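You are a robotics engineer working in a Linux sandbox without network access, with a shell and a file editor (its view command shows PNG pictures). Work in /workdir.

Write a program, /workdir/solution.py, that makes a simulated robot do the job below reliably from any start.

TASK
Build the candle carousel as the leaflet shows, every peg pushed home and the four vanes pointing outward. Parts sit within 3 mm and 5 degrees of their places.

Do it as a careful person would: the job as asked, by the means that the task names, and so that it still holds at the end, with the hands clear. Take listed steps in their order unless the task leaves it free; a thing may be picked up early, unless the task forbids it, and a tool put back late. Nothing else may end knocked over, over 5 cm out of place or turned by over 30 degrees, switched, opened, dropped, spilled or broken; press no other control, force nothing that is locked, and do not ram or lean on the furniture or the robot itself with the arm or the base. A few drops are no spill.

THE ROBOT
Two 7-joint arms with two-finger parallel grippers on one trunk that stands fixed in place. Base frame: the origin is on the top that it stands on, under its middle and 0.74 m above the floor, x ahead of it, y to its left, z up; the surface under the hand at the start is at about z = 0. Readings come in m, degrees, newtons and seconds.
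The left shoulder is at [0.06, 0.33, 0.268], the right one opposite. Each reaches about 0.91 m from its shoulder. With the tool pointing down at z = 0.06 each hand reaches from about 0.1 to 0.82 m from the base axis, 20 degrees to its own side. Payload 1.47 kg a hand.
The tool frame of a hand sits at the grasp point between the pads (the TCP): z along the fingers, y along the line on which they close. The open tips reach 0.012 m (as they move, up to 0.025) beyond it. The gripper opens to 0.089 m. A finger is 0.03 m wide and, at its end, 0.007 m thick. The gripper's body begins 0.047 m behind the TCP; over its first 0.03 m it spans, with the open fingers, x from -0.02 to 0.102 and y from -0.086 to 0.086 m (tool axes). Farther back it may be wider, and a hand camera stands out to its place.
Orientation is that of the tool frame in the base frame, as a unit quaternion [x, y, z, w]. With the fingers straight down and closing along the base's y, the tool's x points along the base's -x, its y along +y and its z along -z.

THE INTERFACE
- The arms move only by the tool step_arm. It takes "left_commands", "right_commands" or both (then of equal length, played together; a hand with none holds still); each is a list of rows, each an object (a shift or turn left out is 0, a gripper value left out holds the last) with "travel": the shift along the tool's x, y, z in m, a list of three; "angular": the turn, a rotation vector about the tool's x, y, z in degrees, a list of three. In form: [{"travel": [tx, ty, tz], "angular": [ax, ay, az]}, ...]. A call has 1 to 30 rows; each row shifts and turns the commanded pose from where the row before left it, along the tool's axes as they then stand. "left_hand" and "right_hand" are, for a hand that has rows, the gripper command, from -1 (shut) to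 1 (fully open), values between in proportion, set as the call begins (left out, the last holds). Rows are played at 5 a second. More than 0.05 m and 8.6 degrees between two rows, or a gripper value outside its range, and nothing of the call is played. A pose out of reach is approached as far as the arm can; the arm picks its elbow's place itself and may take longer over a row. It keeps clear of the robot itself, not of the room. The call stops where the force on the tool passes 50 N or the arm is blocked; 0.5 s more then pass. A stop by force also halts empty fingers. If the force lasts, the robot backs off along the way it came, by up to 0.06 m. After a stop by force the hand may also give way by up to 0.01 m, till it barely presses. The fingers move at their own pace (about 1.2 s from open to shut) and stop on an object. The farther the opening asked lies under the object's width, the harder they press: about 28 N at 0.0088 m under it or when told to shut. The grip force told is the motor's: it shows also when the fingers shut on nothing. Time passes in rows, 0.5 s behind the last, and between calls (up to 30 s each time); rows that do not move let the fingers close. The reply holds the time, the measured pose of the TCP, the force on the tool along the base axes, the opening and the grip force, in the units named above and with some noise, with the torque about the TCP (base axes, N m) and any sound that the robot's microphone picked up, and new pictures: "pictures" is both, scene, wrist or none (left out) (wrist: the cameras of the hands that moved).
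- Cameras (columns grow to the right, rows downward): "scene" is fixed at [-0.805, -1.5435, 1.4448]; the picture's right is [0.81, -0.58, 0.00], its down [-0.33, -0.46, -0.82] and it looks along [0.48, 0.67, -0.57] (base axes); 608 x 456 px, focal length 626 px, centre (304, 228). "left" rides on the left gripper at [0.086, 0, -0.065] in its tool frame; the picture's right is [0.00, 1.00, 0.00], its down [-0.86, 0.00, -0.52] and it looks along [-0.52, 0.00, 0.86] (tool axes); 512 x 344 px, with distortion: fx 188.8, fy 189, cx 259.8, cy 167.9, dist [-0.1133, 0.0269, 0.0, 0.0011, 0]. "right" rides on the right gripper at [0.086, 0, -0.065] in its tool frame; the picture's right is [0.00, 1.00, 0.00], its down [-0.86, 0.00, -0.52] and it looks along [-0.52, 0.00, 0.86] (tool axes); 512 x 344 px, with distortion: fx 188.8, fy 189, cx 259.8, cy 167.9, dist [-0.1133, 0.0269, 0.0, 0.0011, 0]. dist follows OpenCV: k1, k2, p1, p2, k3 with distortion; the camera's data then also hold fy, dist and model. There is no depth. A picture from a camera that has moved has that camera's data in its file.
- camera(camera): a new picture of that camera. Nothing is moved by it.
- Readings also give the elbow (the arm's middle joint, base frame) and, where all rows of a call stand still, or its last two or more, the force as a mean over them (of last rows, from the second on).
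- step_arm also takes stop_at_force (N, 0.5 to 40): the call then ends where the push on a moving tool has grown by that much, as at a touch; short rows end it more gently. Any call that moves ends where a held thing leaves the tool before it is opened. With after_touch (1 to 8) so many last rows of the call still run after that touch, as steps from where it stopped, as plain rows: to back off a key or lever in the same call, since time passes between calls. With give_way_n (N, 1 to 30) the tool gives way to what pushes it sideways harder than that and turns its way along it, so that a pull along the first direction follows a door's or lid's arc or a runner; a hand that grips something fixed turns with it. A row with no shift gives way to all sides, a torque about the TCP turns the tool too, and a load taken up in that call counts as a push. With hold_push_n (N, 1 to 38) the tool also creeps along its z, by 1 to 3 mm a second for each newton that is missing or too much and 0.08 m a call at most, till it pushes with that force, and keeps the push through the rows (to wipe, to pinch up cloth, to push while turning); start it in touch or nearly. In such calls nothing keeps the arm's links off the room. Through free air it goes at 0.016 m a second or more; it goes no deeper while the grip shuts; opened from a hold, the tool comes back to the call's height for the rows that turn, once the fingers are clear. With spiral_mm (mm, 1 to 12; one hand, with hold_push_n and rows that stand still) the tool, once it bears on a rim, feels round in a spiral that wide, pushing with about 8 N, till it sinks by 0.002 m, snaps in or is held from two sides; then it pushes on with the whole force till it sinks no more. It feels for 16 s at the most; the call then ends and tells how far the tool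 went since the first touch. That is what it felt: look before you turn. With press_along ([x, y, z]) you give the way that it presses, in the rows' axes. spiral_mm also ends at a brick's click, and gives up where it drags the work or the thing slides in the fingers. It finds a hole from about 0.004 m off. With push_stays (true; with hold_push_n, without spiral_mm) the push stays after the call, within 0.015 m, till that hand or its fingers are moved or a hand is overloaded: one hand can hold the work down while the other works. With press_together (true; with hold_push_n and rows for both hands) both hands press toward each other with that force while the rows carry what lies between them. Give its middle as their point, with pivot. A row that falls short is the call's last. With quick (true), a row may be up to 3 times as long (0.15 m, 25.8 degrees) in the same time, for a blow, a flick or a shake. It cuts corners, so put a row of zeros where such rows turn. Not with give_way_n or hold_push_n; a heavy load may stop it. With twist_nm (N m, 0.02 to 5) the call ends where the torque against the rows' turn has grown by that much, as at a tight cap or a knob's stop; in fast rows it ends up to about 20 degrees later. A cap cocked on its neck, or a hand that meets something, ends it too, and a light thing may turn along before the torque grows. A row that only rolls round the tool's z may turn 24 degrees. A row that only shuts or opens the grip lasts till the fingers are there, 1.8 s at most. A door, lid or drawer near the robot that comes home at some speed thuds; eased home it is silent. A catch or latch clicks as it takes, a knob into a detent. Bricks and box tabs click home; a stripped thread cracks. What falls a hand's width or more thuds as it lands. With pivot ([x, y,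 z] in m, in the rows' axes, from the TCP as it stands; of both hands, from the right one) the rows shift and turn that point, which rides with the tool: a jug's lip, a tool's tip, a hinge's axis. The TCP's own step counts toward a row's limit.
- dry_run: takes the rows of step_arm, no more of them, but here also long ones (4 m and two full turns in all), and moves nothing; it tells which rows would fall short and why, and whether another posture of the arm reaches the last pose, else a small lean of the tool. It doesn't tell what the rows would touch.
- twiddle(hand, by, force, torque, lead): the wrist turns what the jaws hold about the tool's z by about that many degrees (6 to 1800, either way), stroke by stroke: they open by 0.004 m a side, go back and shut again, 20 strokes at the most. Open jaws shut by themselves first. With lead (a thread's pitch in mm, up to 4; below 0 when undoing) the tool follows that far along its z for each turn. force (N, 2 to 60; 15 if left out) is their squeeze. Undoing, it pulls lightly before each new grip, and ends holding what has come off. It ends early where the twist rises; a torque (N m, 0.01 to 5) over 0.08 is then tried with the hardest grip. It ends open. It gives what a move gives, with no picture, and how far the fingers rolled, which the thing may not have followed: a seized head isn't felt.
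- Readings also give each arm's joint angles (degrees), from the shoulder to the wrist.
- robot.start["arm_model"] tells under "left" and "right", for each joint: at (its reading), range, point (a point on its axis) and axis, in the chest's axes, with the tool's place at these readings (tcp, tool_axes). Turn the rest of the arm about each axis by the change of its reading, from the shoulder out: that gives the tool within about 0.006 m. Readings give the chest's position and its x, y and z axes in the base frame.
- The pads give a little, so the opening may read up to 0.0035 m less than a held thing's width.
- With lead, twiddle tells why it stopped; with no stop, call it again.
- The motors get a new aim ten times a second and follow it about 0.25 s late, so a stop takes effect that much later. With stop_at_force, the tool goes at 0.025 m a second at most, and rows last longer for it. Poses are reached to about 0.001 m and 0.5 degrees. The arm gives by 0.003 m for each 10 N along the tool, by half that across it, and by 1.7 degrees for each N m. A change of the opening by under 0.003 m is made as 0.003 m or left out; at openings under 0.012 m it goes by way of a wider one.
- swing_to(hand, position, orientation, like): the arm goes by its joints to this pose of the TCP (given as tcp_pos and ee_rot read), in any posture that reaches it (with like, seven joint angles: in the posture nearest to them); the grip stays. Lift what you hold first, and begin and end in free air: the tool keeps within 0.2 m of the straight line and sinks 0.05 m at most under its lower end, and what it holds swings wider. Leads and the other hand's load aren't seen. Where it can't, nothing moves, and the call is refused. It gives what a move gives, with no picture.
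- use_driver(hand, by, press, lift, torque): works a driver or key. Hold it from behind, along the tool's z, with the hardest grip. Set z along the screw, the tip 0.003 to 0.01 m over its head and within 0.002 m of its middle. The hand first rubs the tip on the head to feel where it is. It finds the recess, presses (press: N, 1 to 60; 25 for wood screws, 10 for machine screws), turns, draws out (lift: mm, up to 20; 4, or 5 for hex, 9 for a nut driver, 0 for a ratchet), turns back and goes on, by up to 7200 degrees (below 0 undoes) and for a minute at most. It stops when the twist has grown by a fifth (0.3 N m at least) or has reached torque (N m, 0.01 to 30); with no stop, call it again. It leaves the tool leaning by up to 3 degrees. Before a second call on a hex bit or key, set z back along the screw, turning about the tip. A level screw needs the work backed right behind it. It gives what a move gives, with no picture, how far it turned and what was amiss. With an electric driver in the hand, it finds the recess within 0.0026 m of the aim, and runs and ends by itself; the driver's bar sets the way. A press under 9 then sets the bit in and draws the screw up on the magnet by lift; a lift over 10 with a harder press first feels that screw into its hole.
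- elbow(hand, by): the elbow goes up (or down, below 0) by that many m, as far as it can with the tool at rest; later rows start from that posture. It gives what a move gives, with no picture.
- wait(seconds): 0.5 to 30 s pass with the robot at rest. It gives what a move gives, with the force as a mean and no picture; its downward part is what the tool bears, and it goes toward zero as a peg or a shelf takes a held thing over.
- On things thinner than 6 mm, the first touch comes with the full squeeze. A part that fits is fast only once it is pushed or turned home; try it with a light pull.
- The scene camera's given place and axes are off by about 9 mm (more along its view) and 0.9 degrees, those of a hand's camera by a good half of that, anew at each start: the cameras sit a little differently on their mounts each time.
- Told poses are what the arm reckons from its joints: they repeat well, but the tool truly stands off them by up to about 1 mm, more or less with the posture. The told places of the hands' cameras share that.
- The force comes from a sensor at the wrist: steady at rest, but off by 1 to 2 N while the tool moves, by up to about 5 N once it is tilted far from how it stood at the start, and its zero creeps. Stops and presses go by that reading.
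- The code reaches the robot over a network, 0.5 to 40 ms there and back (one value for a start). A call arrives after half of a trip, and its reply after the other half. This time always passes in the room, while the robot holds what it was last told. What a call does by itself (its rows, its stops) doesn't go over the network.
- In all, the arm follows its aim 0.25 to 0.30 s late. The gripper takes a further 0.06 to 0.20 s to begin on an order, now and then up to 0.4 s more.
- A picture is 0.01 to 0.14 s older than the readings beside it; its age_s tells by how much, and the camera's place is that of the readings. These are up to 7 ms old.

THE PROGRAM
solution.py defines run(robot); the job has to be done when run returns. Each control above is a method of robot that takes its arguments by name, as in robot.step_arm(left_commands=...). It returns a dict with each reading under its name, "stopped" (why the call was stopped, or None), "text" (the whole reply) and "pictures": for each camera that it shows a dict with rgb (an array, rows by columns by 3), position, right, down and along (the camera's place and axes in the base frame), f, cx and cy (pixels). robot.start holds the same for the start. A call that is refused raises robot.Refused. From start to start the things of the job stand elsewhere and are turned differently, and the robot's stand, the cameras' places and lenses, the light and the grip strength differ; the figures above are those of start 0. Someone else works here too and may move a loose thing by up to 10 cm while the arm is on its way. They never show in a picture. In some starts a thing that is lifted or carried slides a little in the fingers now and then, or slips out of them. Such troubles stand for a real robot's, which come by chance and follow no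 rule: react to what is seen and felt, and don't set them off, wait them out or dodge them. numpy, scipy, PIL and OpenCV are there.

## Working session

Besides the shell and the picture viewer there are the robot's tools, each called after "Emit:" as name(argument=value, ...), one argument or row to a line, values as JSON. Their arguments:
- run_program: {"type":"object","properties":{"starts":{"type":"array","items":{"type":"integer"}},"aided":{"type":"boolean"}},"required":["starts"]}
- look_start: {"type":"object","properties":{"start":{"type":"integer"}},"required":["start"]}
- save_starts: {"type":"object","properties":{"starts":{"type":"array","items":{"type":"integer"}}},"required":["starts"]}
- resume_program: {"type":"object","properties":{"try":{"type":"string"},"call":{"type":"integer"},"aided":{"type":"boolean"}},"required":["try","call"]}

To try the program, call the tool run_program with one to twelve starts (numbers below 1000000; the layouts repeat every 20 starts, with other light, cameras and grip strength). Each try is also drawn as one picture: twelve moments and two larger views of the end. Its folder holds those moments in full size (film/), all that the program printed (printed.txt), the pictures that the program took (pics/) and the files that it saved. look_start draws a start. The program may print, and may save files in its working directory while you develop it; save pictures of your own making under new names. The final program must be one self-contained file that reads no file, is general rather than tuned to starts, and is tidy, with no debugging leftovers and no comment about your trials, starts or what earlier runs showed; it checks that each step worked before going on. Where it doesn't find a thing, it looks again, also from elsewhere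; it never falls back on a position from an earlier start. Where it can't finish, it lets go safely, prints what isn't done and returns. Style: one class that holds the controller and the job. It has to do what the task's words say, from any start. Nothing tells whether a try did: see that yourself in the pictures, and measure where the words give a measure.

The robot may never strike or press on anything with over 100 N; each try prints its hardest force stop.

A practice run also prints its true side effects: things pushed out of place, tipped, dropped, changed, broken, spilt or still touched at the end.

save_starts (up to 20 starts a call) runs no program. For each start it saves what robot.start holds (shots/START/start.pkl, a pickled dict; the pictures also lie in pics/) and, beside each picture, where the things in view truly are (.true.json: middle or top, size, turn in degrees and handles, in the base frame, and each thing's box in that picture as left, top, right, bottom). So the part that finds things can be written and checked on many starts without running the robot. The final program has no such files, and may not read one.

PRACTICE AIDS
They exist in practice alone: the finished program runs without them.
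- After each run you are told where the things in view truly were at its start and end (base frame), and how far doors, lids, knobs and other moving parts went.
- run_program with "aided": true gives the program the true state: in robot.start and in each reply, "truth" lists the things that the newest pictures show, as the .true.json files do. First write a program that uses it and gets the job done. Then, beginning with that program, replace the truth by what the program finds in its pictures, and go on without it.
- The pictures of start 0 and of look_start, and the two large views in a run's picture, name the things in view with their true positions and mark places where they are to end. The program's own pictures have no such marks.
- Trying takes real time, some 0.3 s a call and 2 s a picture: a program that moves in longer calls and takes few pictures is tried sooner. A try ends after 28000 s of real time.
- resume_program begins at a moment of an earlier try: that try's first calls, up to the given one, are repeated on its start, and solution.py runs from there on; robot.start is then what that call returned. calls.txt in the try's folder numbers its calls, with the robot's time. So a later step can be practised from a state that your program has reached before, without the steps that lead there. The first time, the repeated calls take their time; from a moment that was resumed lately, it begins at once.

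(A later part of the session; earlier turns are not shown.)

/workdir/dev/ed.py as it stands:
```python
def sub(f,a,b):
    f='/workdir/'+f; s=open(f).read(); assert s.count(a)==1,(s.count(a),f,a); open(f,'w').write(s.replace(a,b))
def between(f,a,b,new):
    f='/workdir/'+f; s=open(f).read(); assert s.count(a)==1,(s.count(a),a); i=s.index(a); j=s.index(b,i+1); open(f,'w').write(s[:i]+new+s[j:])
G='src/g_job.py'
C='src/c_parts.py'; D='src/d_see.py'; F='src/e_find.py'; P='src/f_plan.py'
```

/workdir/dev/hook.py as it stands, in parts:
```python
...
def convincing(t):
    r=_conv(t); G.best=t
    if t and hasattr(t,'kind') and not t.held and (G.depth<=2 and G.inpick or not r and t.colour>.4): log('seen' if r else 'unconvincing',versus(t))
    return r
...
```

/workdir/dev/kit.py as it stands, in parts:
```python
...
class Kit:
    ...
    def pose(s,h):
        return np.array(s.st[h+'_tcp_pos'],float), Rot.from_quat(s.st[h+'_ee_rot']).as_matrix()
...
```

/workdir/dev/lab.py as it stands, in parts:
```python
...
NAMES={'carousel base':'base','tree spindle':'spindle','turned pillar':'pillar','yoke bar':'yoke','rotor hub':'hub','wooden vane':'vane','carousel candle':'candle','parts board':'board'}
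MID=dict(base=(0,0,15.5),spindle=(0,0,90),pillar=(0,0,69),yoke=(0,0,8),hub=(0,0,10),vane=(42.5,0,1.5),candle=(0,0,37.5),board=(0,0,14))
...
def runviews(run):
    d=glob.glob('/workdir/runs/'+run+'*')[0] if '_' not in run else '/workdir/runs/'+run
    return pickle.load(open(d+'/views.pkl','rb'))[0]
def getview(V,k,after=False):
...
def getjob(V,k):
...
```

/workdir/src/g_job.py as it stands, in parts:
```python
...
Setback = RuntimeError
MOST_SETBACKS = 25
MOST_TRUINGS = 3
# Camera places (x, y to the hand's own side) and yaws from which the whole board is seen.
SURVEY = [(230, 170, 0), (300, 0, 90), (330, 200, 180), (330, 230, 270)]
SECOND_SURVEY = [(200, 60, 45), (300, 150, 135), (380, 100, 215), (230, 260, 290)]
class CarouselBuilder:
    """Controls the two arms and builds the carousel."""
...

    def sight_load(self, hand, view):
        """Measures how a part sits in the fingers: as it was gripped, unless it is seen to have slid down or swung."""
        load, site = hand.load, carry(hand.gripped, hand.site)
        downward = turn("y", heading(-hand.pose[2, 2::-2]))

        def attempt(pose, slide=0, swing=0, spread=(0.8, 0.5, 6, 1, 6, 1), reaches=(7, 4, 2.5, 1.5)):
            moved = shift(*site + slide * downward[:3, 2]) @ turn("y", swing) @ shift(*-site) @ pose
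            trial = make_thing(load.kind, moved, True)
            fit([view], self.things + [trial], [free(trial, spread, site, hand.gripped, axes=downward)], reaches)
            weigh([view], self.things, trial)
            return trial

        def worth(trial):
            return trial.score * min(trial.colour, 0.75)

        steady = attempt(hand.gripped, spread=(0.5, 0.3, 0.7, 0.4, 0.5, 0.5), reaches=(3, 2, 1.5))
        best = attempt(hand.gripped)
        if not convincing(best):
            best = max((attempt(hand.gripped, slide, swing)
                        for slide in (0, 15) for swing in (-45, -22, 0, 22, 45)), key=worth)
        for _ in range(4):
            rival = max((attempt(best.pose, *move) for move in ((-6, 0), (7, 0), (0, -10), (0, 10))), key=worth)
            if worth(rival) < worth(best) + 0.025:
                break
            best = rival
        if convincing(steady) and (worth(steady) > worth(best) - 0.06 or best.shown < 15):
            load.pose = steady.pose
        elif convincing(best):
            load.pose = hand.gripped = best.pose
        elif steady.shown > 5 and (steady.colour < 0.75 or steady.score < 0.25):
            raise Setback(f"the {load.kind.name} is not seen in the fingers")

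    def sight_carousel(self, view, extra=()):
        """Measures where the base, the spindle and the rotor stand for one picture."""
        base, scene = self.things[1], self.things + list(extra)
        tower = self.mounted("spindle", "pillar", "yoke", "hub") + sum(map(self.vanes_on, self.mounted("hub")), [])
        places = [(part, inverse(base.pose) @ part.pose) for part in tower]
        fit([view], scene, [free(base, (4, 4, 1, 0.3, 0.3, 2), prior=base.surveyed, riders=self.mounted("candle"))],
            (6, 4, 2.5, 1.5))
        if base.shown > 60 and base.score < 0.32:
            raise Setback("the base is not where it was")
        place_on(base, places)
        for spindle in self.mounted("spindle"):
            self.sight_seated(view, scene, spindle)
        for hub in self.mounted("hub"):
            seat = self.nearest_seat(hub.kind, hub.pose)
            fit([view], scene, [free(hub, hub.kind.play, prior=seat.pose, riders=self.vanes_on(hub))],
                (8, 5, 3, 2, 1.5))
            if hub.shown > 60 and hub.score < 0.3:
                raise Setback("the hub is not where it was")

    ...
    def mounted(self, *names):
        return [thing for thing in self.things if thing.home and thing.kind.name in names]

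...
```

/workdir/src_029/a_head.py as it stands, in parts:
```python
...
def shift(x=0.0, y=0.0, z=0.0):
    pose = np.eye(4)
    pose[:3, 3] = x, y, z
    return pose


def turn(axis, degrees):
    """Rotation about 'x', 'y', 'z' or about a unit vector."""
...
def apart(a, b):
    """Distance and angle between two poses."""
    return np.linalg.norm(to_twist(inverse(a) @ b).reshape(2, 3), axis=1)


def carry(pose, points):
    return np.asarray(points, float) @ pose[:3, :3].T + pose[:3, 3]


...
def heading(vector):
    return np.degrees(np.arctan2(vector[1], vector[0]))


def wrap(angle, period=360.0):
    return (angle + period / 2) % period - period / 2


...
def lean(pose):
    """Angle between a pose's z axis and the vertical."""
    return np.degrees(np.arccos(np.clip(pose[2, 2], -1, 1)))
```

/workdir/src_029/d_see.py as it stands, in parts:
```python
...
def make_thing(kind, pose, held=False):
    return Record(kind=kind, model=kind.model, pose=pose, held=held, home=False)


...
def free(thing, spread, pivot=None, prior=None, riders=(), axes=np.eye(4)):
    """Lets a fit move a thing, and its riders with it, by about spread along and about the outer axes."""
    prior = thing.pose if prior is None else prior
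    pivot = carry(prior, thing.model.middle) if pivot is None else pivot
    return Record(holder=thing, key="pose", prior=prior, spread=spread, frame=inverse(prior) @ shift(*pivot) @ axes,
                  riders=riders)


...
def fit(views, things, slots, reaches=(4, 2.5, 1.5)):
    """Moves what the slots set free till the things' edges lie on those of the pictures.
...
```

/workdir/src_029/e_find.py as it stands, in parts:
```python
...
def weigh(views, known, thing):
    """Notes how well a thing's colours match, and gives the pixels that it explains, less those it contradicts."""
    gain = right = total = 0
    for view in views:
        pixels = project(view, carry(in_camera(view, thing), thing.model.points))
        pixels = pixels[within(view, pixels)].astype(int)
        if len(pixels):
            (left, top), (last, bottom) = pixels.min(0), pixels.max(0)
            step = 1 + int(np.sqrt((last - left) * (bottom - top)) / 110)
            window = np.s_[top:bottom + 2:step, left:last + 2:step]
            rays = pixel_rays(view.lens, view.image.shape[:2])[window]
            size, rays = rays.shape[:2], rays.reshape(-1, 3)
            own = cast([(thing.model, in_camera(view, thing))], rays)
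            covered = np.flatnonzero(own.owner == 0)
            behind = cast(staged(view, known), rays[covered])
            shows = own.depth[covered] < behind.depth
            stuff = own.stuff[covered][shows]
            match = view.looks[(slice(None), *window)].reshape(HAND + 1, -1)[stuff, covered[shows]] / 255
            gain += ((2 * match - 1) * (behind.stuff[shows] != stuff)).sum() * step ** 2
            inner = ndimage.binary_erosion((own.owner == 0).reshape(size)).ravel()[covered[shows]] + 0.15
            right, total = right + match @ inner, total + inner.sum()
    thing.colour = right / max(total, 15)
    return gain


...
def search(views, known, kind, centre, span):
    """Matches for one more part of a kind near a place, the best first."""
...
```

```bash
cd /workdir && cat dev/v.py; sed -n 216,440p runs/032_start377/log.txt | grep -v " look \|HOME\|  board\|  base" | cut -c1-250 | sed -E 's/; spindle[^;]*;/;/' | head -130
```

```text
# python3 v.py RUN k[:x0,y0,x1,y1][+] ... ; raw + overlay (+: after the job's fits)
from lab import *
V=runviews(sys.argv[1]); ims=[]; os.system('rm -f /workdir/pics/a.png')
for a in sys.argv[2:]:
    after=a.endswith('+'); a=a.rstrip('+')
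    k,_,b=a.partition(':'); j,h,v=getjob(V,int(k)); box=tuple(map(int,b.split(','))) if b else None
    L=[h.load] if h.load else []
    if after:
        if L: j.sight_load(h,v)
        j.sight_carousel(v,L)
    s=1.25 if box is None else min(640/(box[2]-box[0]),480/(box[3]-box[1]))
    ims.append(overlay(v,[],s,box)); ims.append(overlay(v,j.things+L,s,box))
stack(ims)
 928.8 138.8  survey
 954.2 142.4   unconvincing vane [ 189 -285   24] yaw 118 tilt 74.4 err [ 3.8 -2.0  0.5] true 121/77.0 sc 0.40 n 31 c 0.55
 954.2 147.5  mounts [ 0.5 -3.3  7.1 -0.0  0.6 -0.1] [ 3.9  1.9  1.7 -0.4 -0.2  0.2] told [0.0 0.0 0.0] [0.0 0.0 0.0]
 954.2 147.5     vane [ 337 -254   28] yaw -90 tilt 7.0 err [ 2.1 -0.9  0.6] true -90/6.0 sc 0.86 n 267 c 0.97 
 954.2 147.5     vane [ 418 -232   24] yaw 84 tilt 6.1 err [ 1.8 -1.3  0.4] true 82/6.0 sc 0.64 n 229 c 0.96 
 954.2 147.5     vane [ 187 -285   25] yaw 121 tilt 76.2 err [ 2.1 -2.3  0.7] true 121/77.0 sc 0.65 n 279 c 0.84 
 954.2 147.5  == deliver right call 660
 971.1 147.8   load vane [ 273 -375  374] yaw -130 tilt 28.2 err [-2.0 -5.1 -4.0] true -130/30.0 sc 0.50 n 17 c 0.97 moved [ 0.0 -0.0  0.0  0.0 -0.0 -0.0]
 971.1 147.9   seat [233 -70 241] yaw 131 tilt 28 cost 4.0
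 978.0 148.5    load vane [215 -47 233] yaw 131 tilt 0.6 err [ 0.2 -1.1 -7.3] true 131/3.0 sc 0.63 n 10 c 0.99 moved [-0.0  0.0 -0.0 -0.0  0.0  0.0]
 978.0 149.0    sight base [252 -95  27] yaw 86 tilt 0.1 err [ 2.2 -4.0 -0.6] true -94/0.0 sc 0.51 n 175 c 0.72 ; hub [253 -96 193] yaw 130 tilt 0.2 err [ 
 980.8 149.8    load vane [214 -49 230] yaw 130 tilt 0.3 err [-0.1 -1.2 -7.4] true 130/2.0 sc 0.81 n 17 c 0.98 moved [ 0.0 -0.0  0.0  0.0 -0.0 -0.0]
 980.8 150.3    sight base [253 -95  27] yaw 86 tilt 0.2 err [ 2.6 -4.3 -0.5] true -94/0.0 sc 0.49 n 169 c 0.72 ; hub [253 -96 193] yaw 129 tilt 0.4 err [ 
1006.2 150.3    feed False [0:-0.0,-0.2]
1010.3 151.2    load vane [214 -49 231] yaw 129 tilt 0.4 err [ 0.5 -1.3 -7.4] true 129/2.0 sc 0.77 n 17 c 0.98 moved [-0.0  0.0 -0.0 -0.0 -0.0  0.0]
1010.3 151.8    sight base [253 -95  27] yaw 86 tilt 0.2 err [ 2.9 -3.9 -0.5] true -94/0.0 sc 0.50 n 169 c 0.72 ; hub [252 -94 193] yaw 130 tilt 0.4 err [ 
1040.5 151.8    feed False [4:0.0,-0.2]
1044.5 152.7    load vane [213 -48 231] yaw 130 tilt 0.7 err [ 0.1 -0.9 -7.4] true 130/2.0 sc 0.80 n 17 c 0.98 moved [-0.0 -0.0 -0.0 -0.0 -0.0 -0.0]
1044.5 153.2    sight base [253 -95  27] yaw 86 tilt 0.2 err [ 2.8 -3.9 -0.6] true -94/0.0 sc 0.52 n 171 c 0.72 ; hub [252 -94 193] yaw 133 tilt 0.4 err [ 
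1047.6 154.0    load vane [210 -49 231] yaw 133 tilt 0.2 err [-0.0 -1.2 -7.4] true 133/2.0 sc 0.79 n 17 c 0.98 moved [-0.0  0.0 -0.0  0.0 -0.0 -0.0]
1047.6 154.6    sight base [253 -95  28] yaw 86 tilt 0.2 err [ 2.6 -3.8 -0.5] true -94/0.0 sc 0.49 n 169 c 0.72 ; hub [251 -94 193] yaw 132 tilt 0.3 err [ 
1073.1 154.6    feed False [1:0.1,-0.2]
1076.4 154.6   !! seat RuntimeError('the vane does not go into its seat')
1076.4 154.6  survey
1104.3 166.8  mounts [ 0.5 -3.3  7.1 -0.0  0.6 -0.1] [ 3.9  1.9  1.7 -0.4 -0.2  0.2] told [0.0 0.0 0.0] [0.0 0.0 0.0]
1104.3 166.8     vane [ 337 -255   27] yaw -90 tilt 6.7 err [ 2.4 -1.7  0.4] true -90/6.0 sc 0.86 n 267 c 0.97 
1104.3 166.8     vane [ 418 -233   24] yaw 83 tilt 5.8 err [ 2.2 -1.6  0.5] true 82/6.0 sc 0.64 n 229 c 0.96 
1104.3 166.8     vane [ 66 394  62] yaw -14 tilt 132.0 err [-118.8  677.3   38.0] true 121/77.0 sc 0.52 n 78 c 0.67 
1104.3 166.8  == deliver right call 760
1122.6 166.9   residual [2.1 0.3]
1124.3 167.2   load vane [ 272 -374  375] yaw -130 tilt 28.6 err [-2.8 -5.3 -4.3] true -130/30.0 sc 0.52 n 17 c 0.97 moved [ 0.0 -0.0  0.1  0.0 -0.0 -0.0]
1124.3 167.2   seat [231 -70 241] yaw 133 tilt 29 cost 5.0
1131.2 167.8    load vane [214 -49 233] yaw 133 tilt 0.7 err [ 0.0 -1.2 -7.4] true 133/2.0 sc 0.79 n 17 c 0.98 moved [-0.0  0.0 -0.1 -0.0  0.0  0.0]
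1131.2 168.3    sight base [253 -95  28] yaw 86 tilt 0.1 err [ 2.7 -4.0  0.0] true -94/0.0 sc 0.55 n 173 c 0.73 ; hub [252 -95 194] yaw 132 tilt 0.1 err [ 
1133.9 169.1    load vane [212 -50 230] yaw 132 tilt 0.4 err [ 0.6 -1.2 -6.6] true 132/2.0 sc 0.80 n 17 c 0.98 moved [ 0.0  0.0  0.0  0.0  0.0 -0.0]
1133.9 169.6    sight base [253 -95  28] yaw 86 tilt 0.1 err [ 2.6 -3.7 -0.2] true -94/0.0 sc 0.51 n 166 c 0.73 ; hub [253 -95 193] yaw 133 tilt 0.2 err [ 
1159.3 169.6    feed False [1:-0.2,0.1]
1163.4 170.5    load vane [212 -50 231] yaw 132 tilt 0.4 err [ 0.7 -1.4 -7.2] true 132/2.0 sc 0.79 n 17 c 0.98 moved [ 0.0  0.0  0.0 -0.0 -0.0  0.0]
1163.4 171.0    sight base [253 -95  28] yaw 86 tilt 0.1 err [ 2.7 -3.8 -0.1] true -94/0.0 sc 0.49 n 167 c 0.73 ; hub [253 -96 194] yaw 133 tilt 0.3 err [ 
1188.8 171.1    feed False [1:-0.0,0.1]
1192.9 171.8    load vane [212 -51 231] yaw 133 tilt 0.3 err [ 0.1 -1.3 -6.8] true 133/3.0 sc 0.78 n 17 c 0.98 moved [ 0.0 -0.0  0.0  0.0  0.0 -0.0]
1192.9 172.3    sight base [253 -95  28] yaw 86 tilt 0.1 err [ 2.7 -3.7 -0.2] true -94/0.0 sc 0.51 n 168 c 0.73 ; hub [251 -94 194] yaw 133 tilt 0.3 err [ 
1220.5 172.3    feed False [4:-0.2,-0.1]
1223.8 172.3   !! seat RuntimeError('the vane does not go into its seat')
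1223.8 172.3  survey
1250.8 184.5  mounts [ 0.5 -3.3  7.1 -0.0  0.6 -0.1] [ 3.9  1.9  1.7 -0.4 -0.2  0.2] told [0.0 0.0 0.0] [0.0 0.0 0.0]
1250.8 184.5     vane [ 337 -254   27] yaw -90 tilt 6.9 err [ 2.1 -1.5  0.4] true -90/6.0 sc 0.86 n 267 c 0.97 
1250.8 184.5     vane [ 418 -232   24] yaw 83 tilt 6.2 err [ 2.1 -1.0  0.5] true 82/6.0 sc 0.64 n 229 c 0.96 
1250.8 184.5     vane [ 417 -422   25] yaw -8 tilt 47.5 err [  82.0 -169.2   -1.7] true -90/6.0 sc 0.52 n 73 c 0.83 
1250.8 184.5  == deliver right call 857
1271.7 184.6   set_down
1292.6 185.0    NOTE stopped in row 13 (right hand): the force on the tool changed by as much as was asked; the commanded pose now lies on the row's line, as far along as the tool got
1292.6 185.0    STOP call 867 right_tcp_pos=[0.29, -0.326, 0.06] right_ee_rot=[1.0, 0.003, -0.002, -0.002] right_ft_force=[-1.2, 0.1, 0.9] right_moment=[0.01, -0.02, 0.01] right_gripper_width=0.012 right_joint angles=[12.5, -30.6, -16.2, 175.7, -13.9
1296.0 185.0  !! deliver RuntimeError('the vane had to be put down')
1299.2 185.0  survey
1354.3 216.4  mounts [ 0.5 -3.3  7.1 -0.0  0.6 -0.1] [ 3.9  1.9  1.7 -0.4 -0.2  0.2] told [0.0 0.0 0.0] [0.0 0.0 0.0]
1354.3 216.4     vane [ 337 -255   28] yaw -89 tilt 7.0 err [ 2.5 -1.7  0.8] true -90/6.0 sc 0.86 n 267 c 0.97 
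1354.3 216.4     vane [ 419 -232   25] yaw 82 tilt 6.1 err [ 2.6 -1.1  0.7] true 82/6.0 sc 0.64 n 229 c 0.96 
1354.3 216.4     vane [ 234 -338   21] yaw -164 tilt 53.4 err [ 3.3 -2.4  2.8] true -165/53.0 sc 0.67 n 260 c 0.96 
1354.3 216.4     vane [ 187 -285   24] yaw 121 tilt 76.0 err [ 2.5 -3.1 -0.4] true 121/77.0 sc 0.66 n 245 c 0.90 
1354.3 216.4  == pick vane call 896
1391.7 217.3   plan ('right', '[ 336 -216   61] yaw -89 tilt 7', 'site', [10.0, 0.0, 6.0], 'w', 12, 30, 'ho', 0, 'cost 13.3') dry 94
1412.5 218.4    took w 12.0 F [-0.3  0.2  0.1]
1416.6 218.8   load vane [ 335 -256   88] yaw -90 tilt 5.1 err [ 0.9 -2.6  0.5] true -90/6.0 sc 0.66 n 35 c 0.91 moved [ 0.0 -0.1  0.5  0.2 -1.1 -0.1]
1416.6 218.8  == deliver right call 921
1417.7 219.2   load vane [ 335 -256   88] yaw -90 tilt 5.1 err [ 0.8 -2.6  0.5] true -90/6.0 sc 0.68 n 35 c 0.91 moved [ 0.0 -0.0 -0.0  0.0 -0.0  0.0]
1417.7 219.3   seat [238 -80 234] yaw 134 tilt 1 cost 5.1
1426.3 219.8    load vane [211 -50 231] yaw 134 tilt 0.2 err [ 0.1 -1.2 -0.7] true 134/2.0 sc 0.71 n 37 c 0.99 moved [ 0.1 -0.0  0.1  0.0 -0.0  0.0]
1426.3 220.3    sight base [253 -95  28] yaw 86 tilt 0.2 err [ 2.6 -4.0 -0.3] true -94/0.0 sc 0.46 n 218 c 0.80 ; hub [252 -95 194] yaw 135 tilt 0.2 err [
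1459.3 220.4    feed True [0:0.0,0.2] (-0.2,0.4,12.0|-0.6,-0.3,2.7) [3:-1.4,0.1] (-1.3,0.2,-1.7|-0.2,0.0,2.3) (-1.4,0.6,-1.8|-0.4,-0.2,4.5) (-0.7,-0.0,-1.7|-0.5,0.1,2.8)
1465.1 221.1    sight base [253 -95  28] yaw 86 tilt 0.2 err [ 2.8 -4.1 -0.4] true -94/0.0 sc 0.45 n 206 c 0.80 ; hub [252 -94 193] yaw 134 tilt 1.6 err [
1465.1 221.3   seated vane [209 -51 202] yaw 134 tilt 2.9 err [ 2.0 -3.1  0.4] true 134/3.0 sc 0.69 n 99 c 0.96
1465.1 221.3  == pick vane call 959
1472.2 222.4   plan ('right', '[ 264 -350   47] yaw -152 tilt 38', 'site', [10.0, 0.0, 6.0], 'w', 12, 26, 'ho', 0, 'cost 38.3') dry 104
1498.6 223.7    took w 12.5 F [-0.2  0.6 -0.2]
1502.7 224.5   load vane [ 233 -341   79] yaw -163 tilt 38.4 err [ 1.7 -3.8  0.6] true -163/50.0 sc 0.29 n 58 c 0.86 moved [ 0.0  0.0 -0.0  0.0  0.0  0.0]
1502.7 224.5  == deliver right call 989
1504.4 225.3   load vane [ 233 -341   79] yaw -163 tilt 38.4 err [ 1.7 -3.8  0.6] true -163/50.0 sc 0.30 n 61 c 0.86 moved [ 0.0  0.0 -0.0  0.0  0.0  0.0]
1504.4 225.4   seat [ 228 -116  235] yaw -136 tilt 15 cost 10.2
1511.5 226.3    load vane [ 208 -137  230] yaw -136 tilt 1.6 err [ 3.3 -3.1  3.0] true -137/11.0 sc 0.36 n 68 c 0.84 moved [ 0.0  0.0 -0.0  0.0  0.0  0.0]
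1511.5 226.8    sight base [252 -94  28] yaw 86 tilt 0.0 err [ 2.0 -3.3 -0.2] true -94/0.0 sc 0.51 n 135 c 0.80 ; hub [252 -94 194] yaw 135 tilt 1.6 err 
1615.6 227.0    feed False [1:0.1,-0.0] (0.8,0.0,15.7|-0.3,-0.4,2.4) [2:1.8,0.0] (2.3,0.1,15.8|-0.2,0.1,2.6) [6:2.5,0.1] (2.8,0.3,16.0|-0.3,-0.2,2.0) [5:1.3,-0.2] (1.1,-0.1,15.8|0.1,-0.5,1.7) [2:2.3,0.6] (2.5,0.7,15.8|-0.0,-0.2,2.3) [4:1.6,0.6] (1.7,
1618.6 227.4    load vane [ 209 -137  232] yaw -135 tilt 1.6 err [ 3.0 -2.6  3.2] true -135/9.0 sc 0.42 n 60 c 0.84 moved [ 0.2  0.1  0.7  0.2 -1.1  0.0]
1618.6 228.0    sight base [252 -94  28] yaw 86 tilt 0.1 err [ 2.1 -3.5 -0.4] true -94/0.0 sc 0.50 n 138 c 0.80 ; hub [252 -94 194] yaw 135 tilt 1.5 err 
1780.2 228.4    feed False [1:0.1,0.2] (0.2,0.2,15.1|0.0,-0.3,2.3) [4:1.3,0.1] (1.8,0.3,14.8|-0.0,-0.3,1.9) [3:2.2,0.1] (2.3,-0.1,15.5|-0.1,-0.5,2.5) [8:2.2,0.7] (2.4,0.8,15.6|0.2,-0.4,2.7) [2:0.3,0.7] (-0.2,0.3,15.1|0.1,-0.6,1.4) (-0.2,0.3,15.1|0.1,
1783.3 228.8    load vane [ 210 -136  232] yaw -135 tilt 1.9 err [ 2.5 -2.3  3.3] true -134/7.0 sc 0.42 n 59 c 0.84 moved [0.0 0.1 0.1 0.0 0.0 0.0]
1783.3 229.3    sight base [252 -94  28] yaw 86 tilt 0.1 err [ 2.0 -3.1 -0.4] true -94/0.0 sc 0.48 n 142 c 0.80 ; hub [252 -93 194] yaw 136 tilt 1.7 err [
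2070.7 230.0    feed False [6:-0.0,0.2] (-0.0,0.2,15.2|0.0,0.1,1.8) [1:1.4,0.0] (1.7,-0.0,15.0|-0.4,0.2,2.5) [2:3.1,-0.0] (3.4,-0.2,15.6|-0.2,0.1,1.6) [2:-0.7,-0.3] (-0.3,-0.3,15.2|-0.4,0.3,2.5) [7:-0.8,0.4] (-0.8,0.1,15.3|-0.0,-0.1,1.9) [1:3.1,0.6] 
2073.0 230.0   !! seat RuntimeError('the vane does not go into its seat')
2073.0 230.0  survey
2097.3 235.8  mounts [ 0.5 -3.3  7.1 -0.0  0.6 -0.1] [ 3.9  1.9  1.7 -0.4 -0.2  0.2] told [0.0 0.0 0.0] [0.0 0.0 0.0]
2097.3 235.8     vane [ 420 -232   24] yaw 81 tilt 7.0 err [ 1.6 -1.5  0.6] true 80/7.0 sc 0.64 n 229 c 0.96 
2097.3 235.8     vane [ 187 -286   24] yaw 121 tilt 76.5 err [ 2.3 -4.0 -0.3] true 121/77.0 sc 0.66 n 245 c 0.90 
2097.3 235.8  == deliver right call 1501
2111.5 236.1   load vane [ 288 -356  352] yaw -129 tilt 14.4 err [ 1.0 -1.5  3.3] true -129/16.0 sc 0.46 n 67 c 0.79 moved [ 0.3 -0.2  0.5 -0.1  0.4 -0.3]
2111.5 236.2   seat [ 228 -113  237] yaw -133 tilt 15 cost 8.5
2116.7 236.6    load vane [ 210 -135  231] yaw -133 tilt 1.4 err [ 2.1 -0.9  1.9] true -132/2.0 sc 0.66 n 62 c 0.83 moved [ 0.1  0.1  0.5  0.5  1.3 -0.0]
2116.7 237.2    sight base [252 -94  28] yaw 86 tilt 0.2 err [ 2.0 -3.5 -0.4] true -94/0.0 sc 0.50 n 134 c 0.73 ; hub [251 -92 194] yaw 137 tilt 0.7 err [
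2119.4 237.6    load vane [ 210 -136  232] yaw -133 tilt 0.9 err [ 1.7 -1.0  1.7] true -132/2.0 sc 0.68 n 59 c 0.83 moved [ 0.1  0.0  0.0  0.0 -0.1 -0.0]
2119.4 238.2    sight base [252 -94  28] yaw 86 tilt 0.2 err [ 2.2 -3.1 -0.4] true -94/0.0 sc 0.50 n 127 c 0.73 ; hub [251 -92 194] yaw 137 tilt 0.9 err 
2138.7 238.2    feed True [1:0.1,-0.0] (0.4,-0.3,3.9|-0.5,0.0,2.4) (0.9,-0.2,3.1|-0.8,-0.3,3.7) (1.2,-0.4,1.4|-0.5,-0.2,4.9) (0.8,-0.1,1.2|-0.1,-0.1,3.4)
2144.7 239.0    sight base [252 -94  28] yaw 86 tilt 0.1 err [ 2.1 -3.3 -0.3] true -94/0.0 sc 0.48 n 169 c 0.73 ; hub [246 -93 193] yaw 138 tilt 1.7 err 
2144.7 239.2   seated vane [ 205 -138  202] yaw -132 tilt 4.3 err [ 1.9 -1.7  1.0] true -132/5.0 sc 0.55 n 94 c 0.85
2144.7 239.2  == pick vane call 1531
2150.7 240.9   plan ('right', '[ 412 -261   52] yaw 81 tilt 10', 'site', [10.0, 0.0, 6.0], 'w', 12, 26, 'ho', 0, 'cost 32.2') dry 116
2173.4 242.2    took w 12.0 F [-0.7 -0.3  2.4]
2177.7 242.6   load vane [ 418 -230   86] yaw 80 tilt 12.9 err [-0.6 -1.2  1.9] true 80/13.0 sc 0.77 n 37 c 0.98 moved [ 0.3  0.2 -3.0 -0.2 -1.1  0.1]
2177.7 242.6  == deliver right call 1556
2178.9 243.0   load vane [ 418 -230   86] yaw 80 tilt 12.8 err [-1.7 -1.1  1.9] true 80/13.0 sc 0.78 n 37 c 0.98 moved [ 0.0  0.0 -0.0 -0.0 -0.0  0.0]
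2178.9 243.1   seat [ 266 -112  229] yaw -42 tilt 1 cost 18.8
2190.9 243.6    load vane [ 292 -134  232] yaw -42 tilt 0.3 err [ 0.8 -0.8  3.4] true -42/0.0 sc 0.61 n 33 c 0.98 moved [ 0.1 -0.1  0.4  0.1  1.8 -0.1]
2190.9 244.3    sight base [252 -95  27] yaw 86 tilt 0.1 err [ 2.2 -3.7 -0.5] true -94/0.0 sc 0.55 n 139 c 0.73 ; hub [245 -92 194] yaw 138 tilt 1.9 err [
2193.7 244.8    load vane [ 291 -132  232] yaw -42 tilt 1.7 err [ 0.7 -0.6  3.3] true -42/2.0 sc 0.64 n 30 c 0.98 moved [-0.0 -0.0 -0.0  0.0  0.0 -0.0]
2193.7 245.4    sight base [253 -95  28] yaw 86 tilt 0.1 err [ 2.5 -3.6 -0.5] true -94/0.0 sc 0.52 n 143 c 0.73 ; hub [246 -92 194] yaw 138 tilt 1.7 err [
```

```bash
cd /workdir && grep -h "took w" runs/0{25,28,29,32}_*/log.txt | awk '{print $5}' | sort -n | uniq -c | head -8; cd dev; timeout 200 python3 v.py 032_start360 71:130,100,390,344 72:130,100,390,344 73:130,60,390,300
```

```text
      1 2.2
      8 2.3
     15 2.4
      5 2.5
      1 6.6
      1 7.0
      1 7.2
      3 7.3
```

View /workdir/pics/a.png

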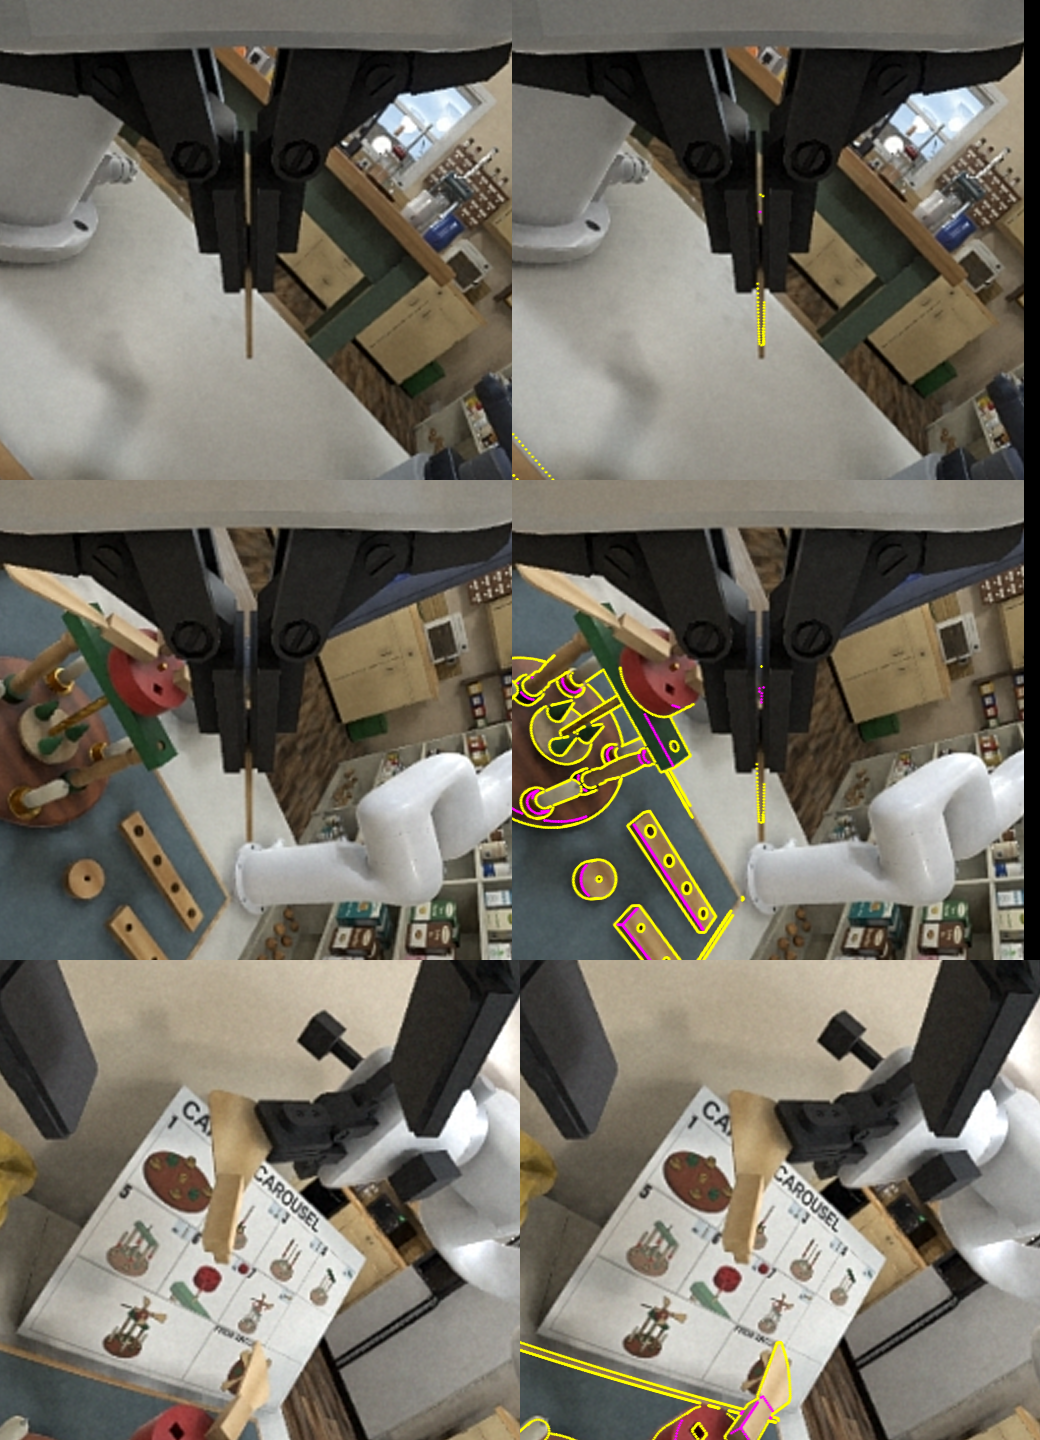

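```bash
cd /workdir && grep -n " look " runs/032_start377/log.txt | awk '$2>1400 || $1 ~ /:1[45]/' | sed -n 1,14p | cut -c1-90; grep -n "150[0-9]\.[0-9] \|151[0-9]\.[0-9] " runs/032_start377/log.txt | grep look | cut -c1-80
```

```text
353:1401.7 217.4     look 92 right [ 336 -225  121] yaw -89 tilt 7 el [  -7 -426  542] [ 4
355:1416.6 218.6   look 93 right [ 334 -216  120] yaw -90 tilt 6 el [   0 -425  544] [ 45 
358:1417.7 219.0   look 94 right [ 334 -216  120] yaw -90 tilt 6 el [   0 -425  544] [ 45 
361:1426.3 219.5    look 95 right [240 -80 260] yaw 134 tilt 1 el [ -89 -350  525] [ 18 -3
365:1465.1 220.5    look 96 right [237 -80 292] yaw 135 tilt 1 el [ -94 -353  522] [ 18 -4
370:1482.8 222.5     look 97 right [ 282 -385   94] yaw -152 tilt 38 el [  59 -379  562] [
372:1502.7 223.8   look 98 right [ 261 -351  108] yaw -154 tilt 36 el [ -11 -399  549] [ 2
375:1504.4 224.6   look 99 right [ 261 -351  108] yaw -154 tilt 36 el [ -11 -399  549] [ 2
378:1511.5 225.6    look 100 right [ 229 -116  260] yaw -136 tilt 15 el [ -33 -364  549] [
372:1502.7 223.8   look 98 right [ 261 -351  108] yaw -154 tilt 36 el [ -11 -399
375:1504.4 224.6   look 99 right [ 261 -351  108] yaw -154 tilt 36 el [ -11 -399
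378:1511.5 225.6    look 100 right [ 229 -116  260] yaw -136 tilt 15 el [ -33 -3
```

```bash
cd /workdir/dev; timeout 200 python3 v.py 032_start377 56:130,100,390,300 58:130,100,390,300 100:130,60,390,260
```

```text
(no output)
```

View /workdir/pics/a.png

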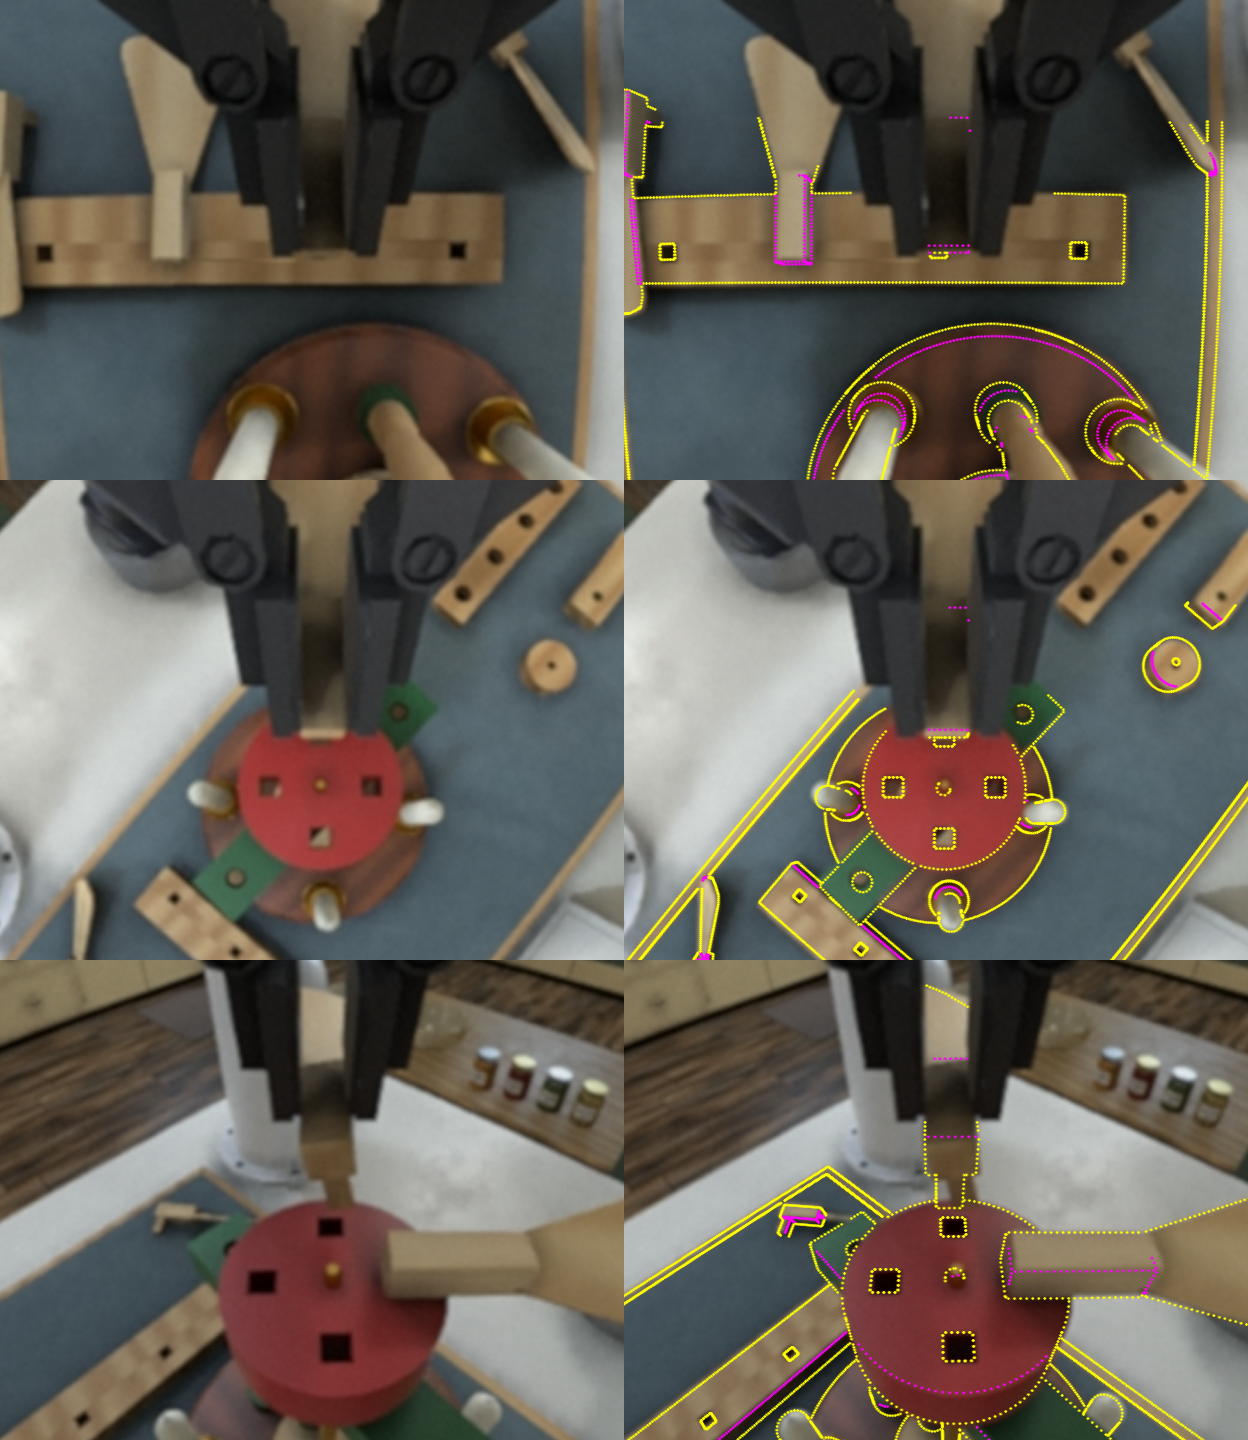

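```bash
cd /workdir/dev; cat l2.py; grep -h " load " ../runs/0{25,28,29,32}_*/log.txt | sed -E 's/.*load ([a-z]+) .* n ([0-9]+) .*/\1 \2/' | python3 -c "
import sys,collections,numpy as np
D=collections.defaultdict(list)
for l in sys.stdin:
    a=l.split()
    if len(a)==2: D[a[0]].append(int(a[1]))
for k,v in D.items(): print(k,len(v),np.percentile(v,[0,2,5,25,50,100]))"
```

```text
from lab import *
for run,k in (('020_start5',45),('020_start5',49),('020_start5',53),('020_start7',45),('020_start7',49)):
    V=runviews(run); j,h,v=getjob(V,k); TR=[x for x in v.truth if 'centre' in x]
    t=min(j.all('vane'),key=lambda t:np.linalg.norm(t.pose[:2,3]-h.pose[:2,3])); O=[o for o in j.things if o is not t]
    b=try_pose([v],O[1:]+[t],KINDS['board'],j.things[0].pose,(3,2,1.5),(3,3,2,.2,.2,.5)); print(run,k,'board',versus(b,TR), 'survey',t.pose[:3,3])
    for sp,re in ((NEAR,(8,5,3,2,1.5)),(NEAR,(3,2,1.5)),((4,4,3,4,4,5),(8,5,3,2,1.5)),((4,4,3,4,4,5),(3,2,1.5))):
        s=try_pose([v],O,t.kind,t.pose,re,sp); print('  ',versus(s,TR),'%.1f'%lean(s.pose),'origin',s.pose[:3,3],'peg in board',carry(inverse(b.pose)@s.pose,(0,0,-7)))
    print('   true',[x['centre'] for x in TR if x['name']=='wooden vane'])
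spindle 120 [186.  187.  188.  194.  204.5 232. ]
pillar 240 [ 68.    78.    80.    87.75 104.   139.  ]
yoke 127 [128.   141.32 150.3  173.   180.   204.  ]
candle 487 [30. 36. 37. 44. 47. 66.]
hub 130 [246. 248. 258. 269. 273. 292.]
vane 629 [  8.    12.68  17.    34.    37.   173.  ]
```

```bash
cd /workdir && cat > /tmp/e1.py <<'EOF'
import sys; sys.path.insert(0,'/workdir/dev')
from ed import *
sub(F,'''    thing.colour = right / max(total, 15)
''','''    thing.colour, thing.area = right / max(total, 15), total
''')
between(G,'    def sight_load(self, hand, view):','    def sight_carousel','''    def sight_load(self, hand, view):
        """Measures how a part sits in the fingers: as it was gripped, unless it is seen to have slid down or swung.

        Fingers that came askew may not have righted it fully.  A part that shows only a sliver tells nothing.
        """
        load, site = hand.load, carry(hand.gripped, hand.site)
        downward = turn("y", heading(-hand.pose[2, 2::-2]))

        def attempt(pose, slide=0, swing=0, spread=(0.8, 0.5, 6, 1, 6, 1), reaches=(7, 4, 2.5, 1.5), axes=downward):
            moved = shift(*site + slide * downward[:3, 2]) @ turn("y", swing) @ shift(*-site) @ pose
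            trial = make_thing(load.kind, moved, True)
            fit([view], self.things + [trial], [free(trial, spread, site, hand.gripped, axes=axes)], reaches)
            weigh([view], self.things, trial)
            return trial

        def worth(trial):
            return trial.score * min(trial.colour, 0.75)

        steady = attempt(hand.gripped, spread=(0.5, 0.3, 0.7, 0.4, 0.5, 0.5), reaches=(3, 2, 1.5))
        best = attempt(hand.gripped)
        if hand.grasp.skew:
            best = max(best, attempt(hand.gripped, spread=(0.8, 0.5, 2, 8, 3, 1), axes=np.eye(4)), key=worth)
        if not convincing(best):
            best = max((attempt(hand.gripped, slide, swing)
                        for slide in (0, 15) for swing in (-45, -22, 0, 22, 45)), key=worth)
        for _ in range(4):
            rival = max((attempt(best.pose, *move) for move in ((-6, 0), (7, 0), (0, -10), (0, 10))), key=worth)
            if worth(rival) < worth(best) + 0.025:
                break
            best = rival
        telling = convincing(best) and best.shown > 20 and best.area > SLIVER
        if convincing(steady) and not (telling and worth(best) > worth(steady) + 0.06):
            load.pose = steady.pose
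        elif telling:
            load.pose = hand.gripped = best.pose
        elif steady.shown > 5 and steady.area > SLIVER and (steady.colour < 0.75 or steady.score < 0.25):
            raise Setback(f"the {load.kind.name} is not seen in the fingers")

''')
sub(G,"MOST_TRUINGS = 3\n","MOST_TRUINGS = 3\nSLIVER = 80\n")
EOF
python3 /tmp/e1.py; cat > dev/l3.py <<'EOF'
# old and new sight_load on all views of held vanes
from lab import *
import lab,re,textwrap
src=open('/workdir/src_029/g_job.py').read(); i=src.index('    def sight_load'); exec(textwrap.dedent(src[i:src.index('    def sight_carousel')]),lab.__dict__); old=lab.sight_load
_w=lab.weigh; areas=[]
def w(*a):
    r=_w(*a); areas.append((a[2].area,a[2].shown)); return r
lab.weigh=w
for run in sys.argv[1:]:
  for d in sorted(glob.glob(f'/workdir/runs/{run}*')):
    V=pickle.load(open(d+'/views.pkl','rb'))[0]; L=open(d+'/log.txt').read().split('\n')
    ks=[int(re.search(r'look (\d+)',a)[1]) for a,b in zip(L,L[1:]) if ' look ' in a and (' load vane' in b or '!! sight_load' in b)]
    chain={}
    for k in ks:
        j,h,v=getjob(V,k)
        if h.load.kind.name!='vane': continue
        key=(h.name,tuple(h.site.round(4)),len(j.mounted('vane')),id(h.grasp)); res=[]
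        TR=[x for x in v.truth if NAMES.get(x['name'])=='vane']
        if not TR: continue
        g0,p0=h.gripped,h.load.pose
        for n,f in enumerate((old,CarouselBuilder.sight_load)):
            h.gripped,h.load.pose=chain.get((key,n),(g0,p0)); areas.clear()
            try: f(j,h,v); s=''
            except RuntimeError: s='RAISE'
            chain[key,n]=h.gripped,h.load.pose; P=h.pose@h.load.pose; c=carry(P,MID['vane'])
            x=min(TR,key=lambda x:np.linalg.norm(np.array(x['centre'])*1000-c)); res.append((c-np.array(x['centre'])*1000,lean(P)-x['tilt'],wrap(heading(P[:3,0])-x['yaw']),s,P))
        if apart(res[0][4],res[1][4])[0]>.5 or apart(res[0][4],res[1][4])[1]>1 or res[0][3]!=res[1][3] or np.linalg.norm(res[1][0])>4.5 and np.linalg.norm(res[1][0])<30 or areas[0][0]<150:
            print(d[-12:],k,'w',h.grasp.width,'sk',h.grasp.skew,'area %.0f n %.0f'%areas[0],*['| %s %.0f %.0f %s'%(r[0].round(1),r[1],r[2],r[3]) for r in res],flush=True)
EOF
cd dev; (timeout 560 python3 l3.py 032 > /tmp/o1.txt 2>&1 &) ; timeout 560 python3 l3.py 029 > /tmp/o2.txt 2>&1; sleep 15; cat /tmp/o1.txt /tmp/o2.txt | cut -c1-170
```

```text
032_start360 70 w 1.6 sk 0 area 88 n 52 | [ 1.8 -6.2  8.1] -1 4  | [ 1.8 -6.2  8.1] -1 4 
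032_start360 71 w 1.6 sk 0 area 198 n 37 | [ 1.9 -7.3  9.7] -1 5  | [ 1.9 -7.3  9.7] -1 5 
032_start360 72 w 1.6 sk 0 area 237 n 32 | [-4.6 -6.6  1.9] 0 8  | [-4.6 -6.6  1.9] 0 8 
032_start360 78 w 1.6 sk 0 area 44 n 30 | [ -29.4 -291.5  146.1] 110 94 RAISE | [ -29.4 -291.5  146.1] 110 94 
032_start360 83 w 1.6 sk 0 area 43 n 30 | [ -29.4 -291.5  146.1] 110 94 RAISE | [ -29.4 -291.5  146.1] 110 94 
032_start374 72 w 12 sk 14 area 2010 n 47 | [ 0.8 -1.1  1.1] 5 -0  | [ 1.2 -0.8  0.9] -0 -0 
032_start374 73 w 12 sk 14 area 2077 n 42 | [ 0.8 -1.   1.1] 5 -1  | [ 1.2 -0.8  0.9] -0 -0 
032_start374 74 w 12 sk 14 area 2077 n 37 | [ 0.5 -1.3  0.9] -5 0  | [ 0.6 -0.9  1.1] 1 0 
032_start377 57 w 12 sk 0 area 2577 n 12 | [ 0.4 -1.  -6.5] 1 -0  | [ 0.1 -0.5 -0.6] 0 -0 RAISE
032_start377 58 w 12 sk 0 area 2577 n 12 | [-0.3 -1.4 -7.1] -2 -0  | [-0.6 -1.  -1.2] -0 -0 
032_start377 59 w 12 sk 0 area 2576 n 12 | [ 0.4 -1.3 -7.1] -2 -0  | [ 0.1 -0.9 -1.2] -0 -0 RAISE
032_start377 60 w 12 sk 0 area 2576 n 12 | [-0.2 -1.3 -6.8] -2 0  | [-0.5 -0.9 -0.9] -1 0 
032_start377 65 w 12 sk 0 area 2576 n 12 | [-2.  -5.1 -4. ] -2 0  | [-0.7 -3.5  1.7] -0 0 
032_start377 66 w 12 sk 0 area 2576 n 12 | [ 0.2 -1.1 -7.3] -2 -0  | [-0.3 -0.5 -1.3] -1 -0 RAISE
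032_start377 67 w 12 sk 0 area 2576 n 12 | [-0.1 -1.2 -7.4] -2 -0  | [-0.6 -0.5 -1.3] -1 -0 
032_start377 68 w 12 sk 0 area 2577 n 12 | [ 0.5 -1.3 -7.4] -2 0  | [-0.1 -0.6 -1.4] -1 0 
032_start377 69 w 12 sk 0 area 2576 n 12 | [ 0.1 -0.9 -7.4] -1 -0  | [-0.5 -0.3 -1.3] -1 -0 RAISE
032_start377 70 w 12 sk 0 area 2576 n 12 | [-0.  -1.2 -7.4] -2 -0  | [-0.6 -0.6 -1.4] -0 -0 RAISE
032_start377 75 w 12 sk 0 area 2576 n 12 | [-2.8 -5.3 -4.3] -1 -0  | [-1.4 -3.7  1.5] 0 -0 
029_start342 69 w 12 sk -14 area 1417 n 45 | [1.8 0.6 1.2] -2 0  | [1.3 0.2 1. ] -0 -0 
029_start342 70 w 12 sk -14 area 1526 n 45 | [1.8 0.6 1.3] -2 0  | [1.4 0.3 1.3] -0 -0 
029_start342 71 w 12 sk -14 area 1507 n 55 | [0.1 1.  0.6] -0 -0  | [0.5 0.8 0.4] -1 -1 
```

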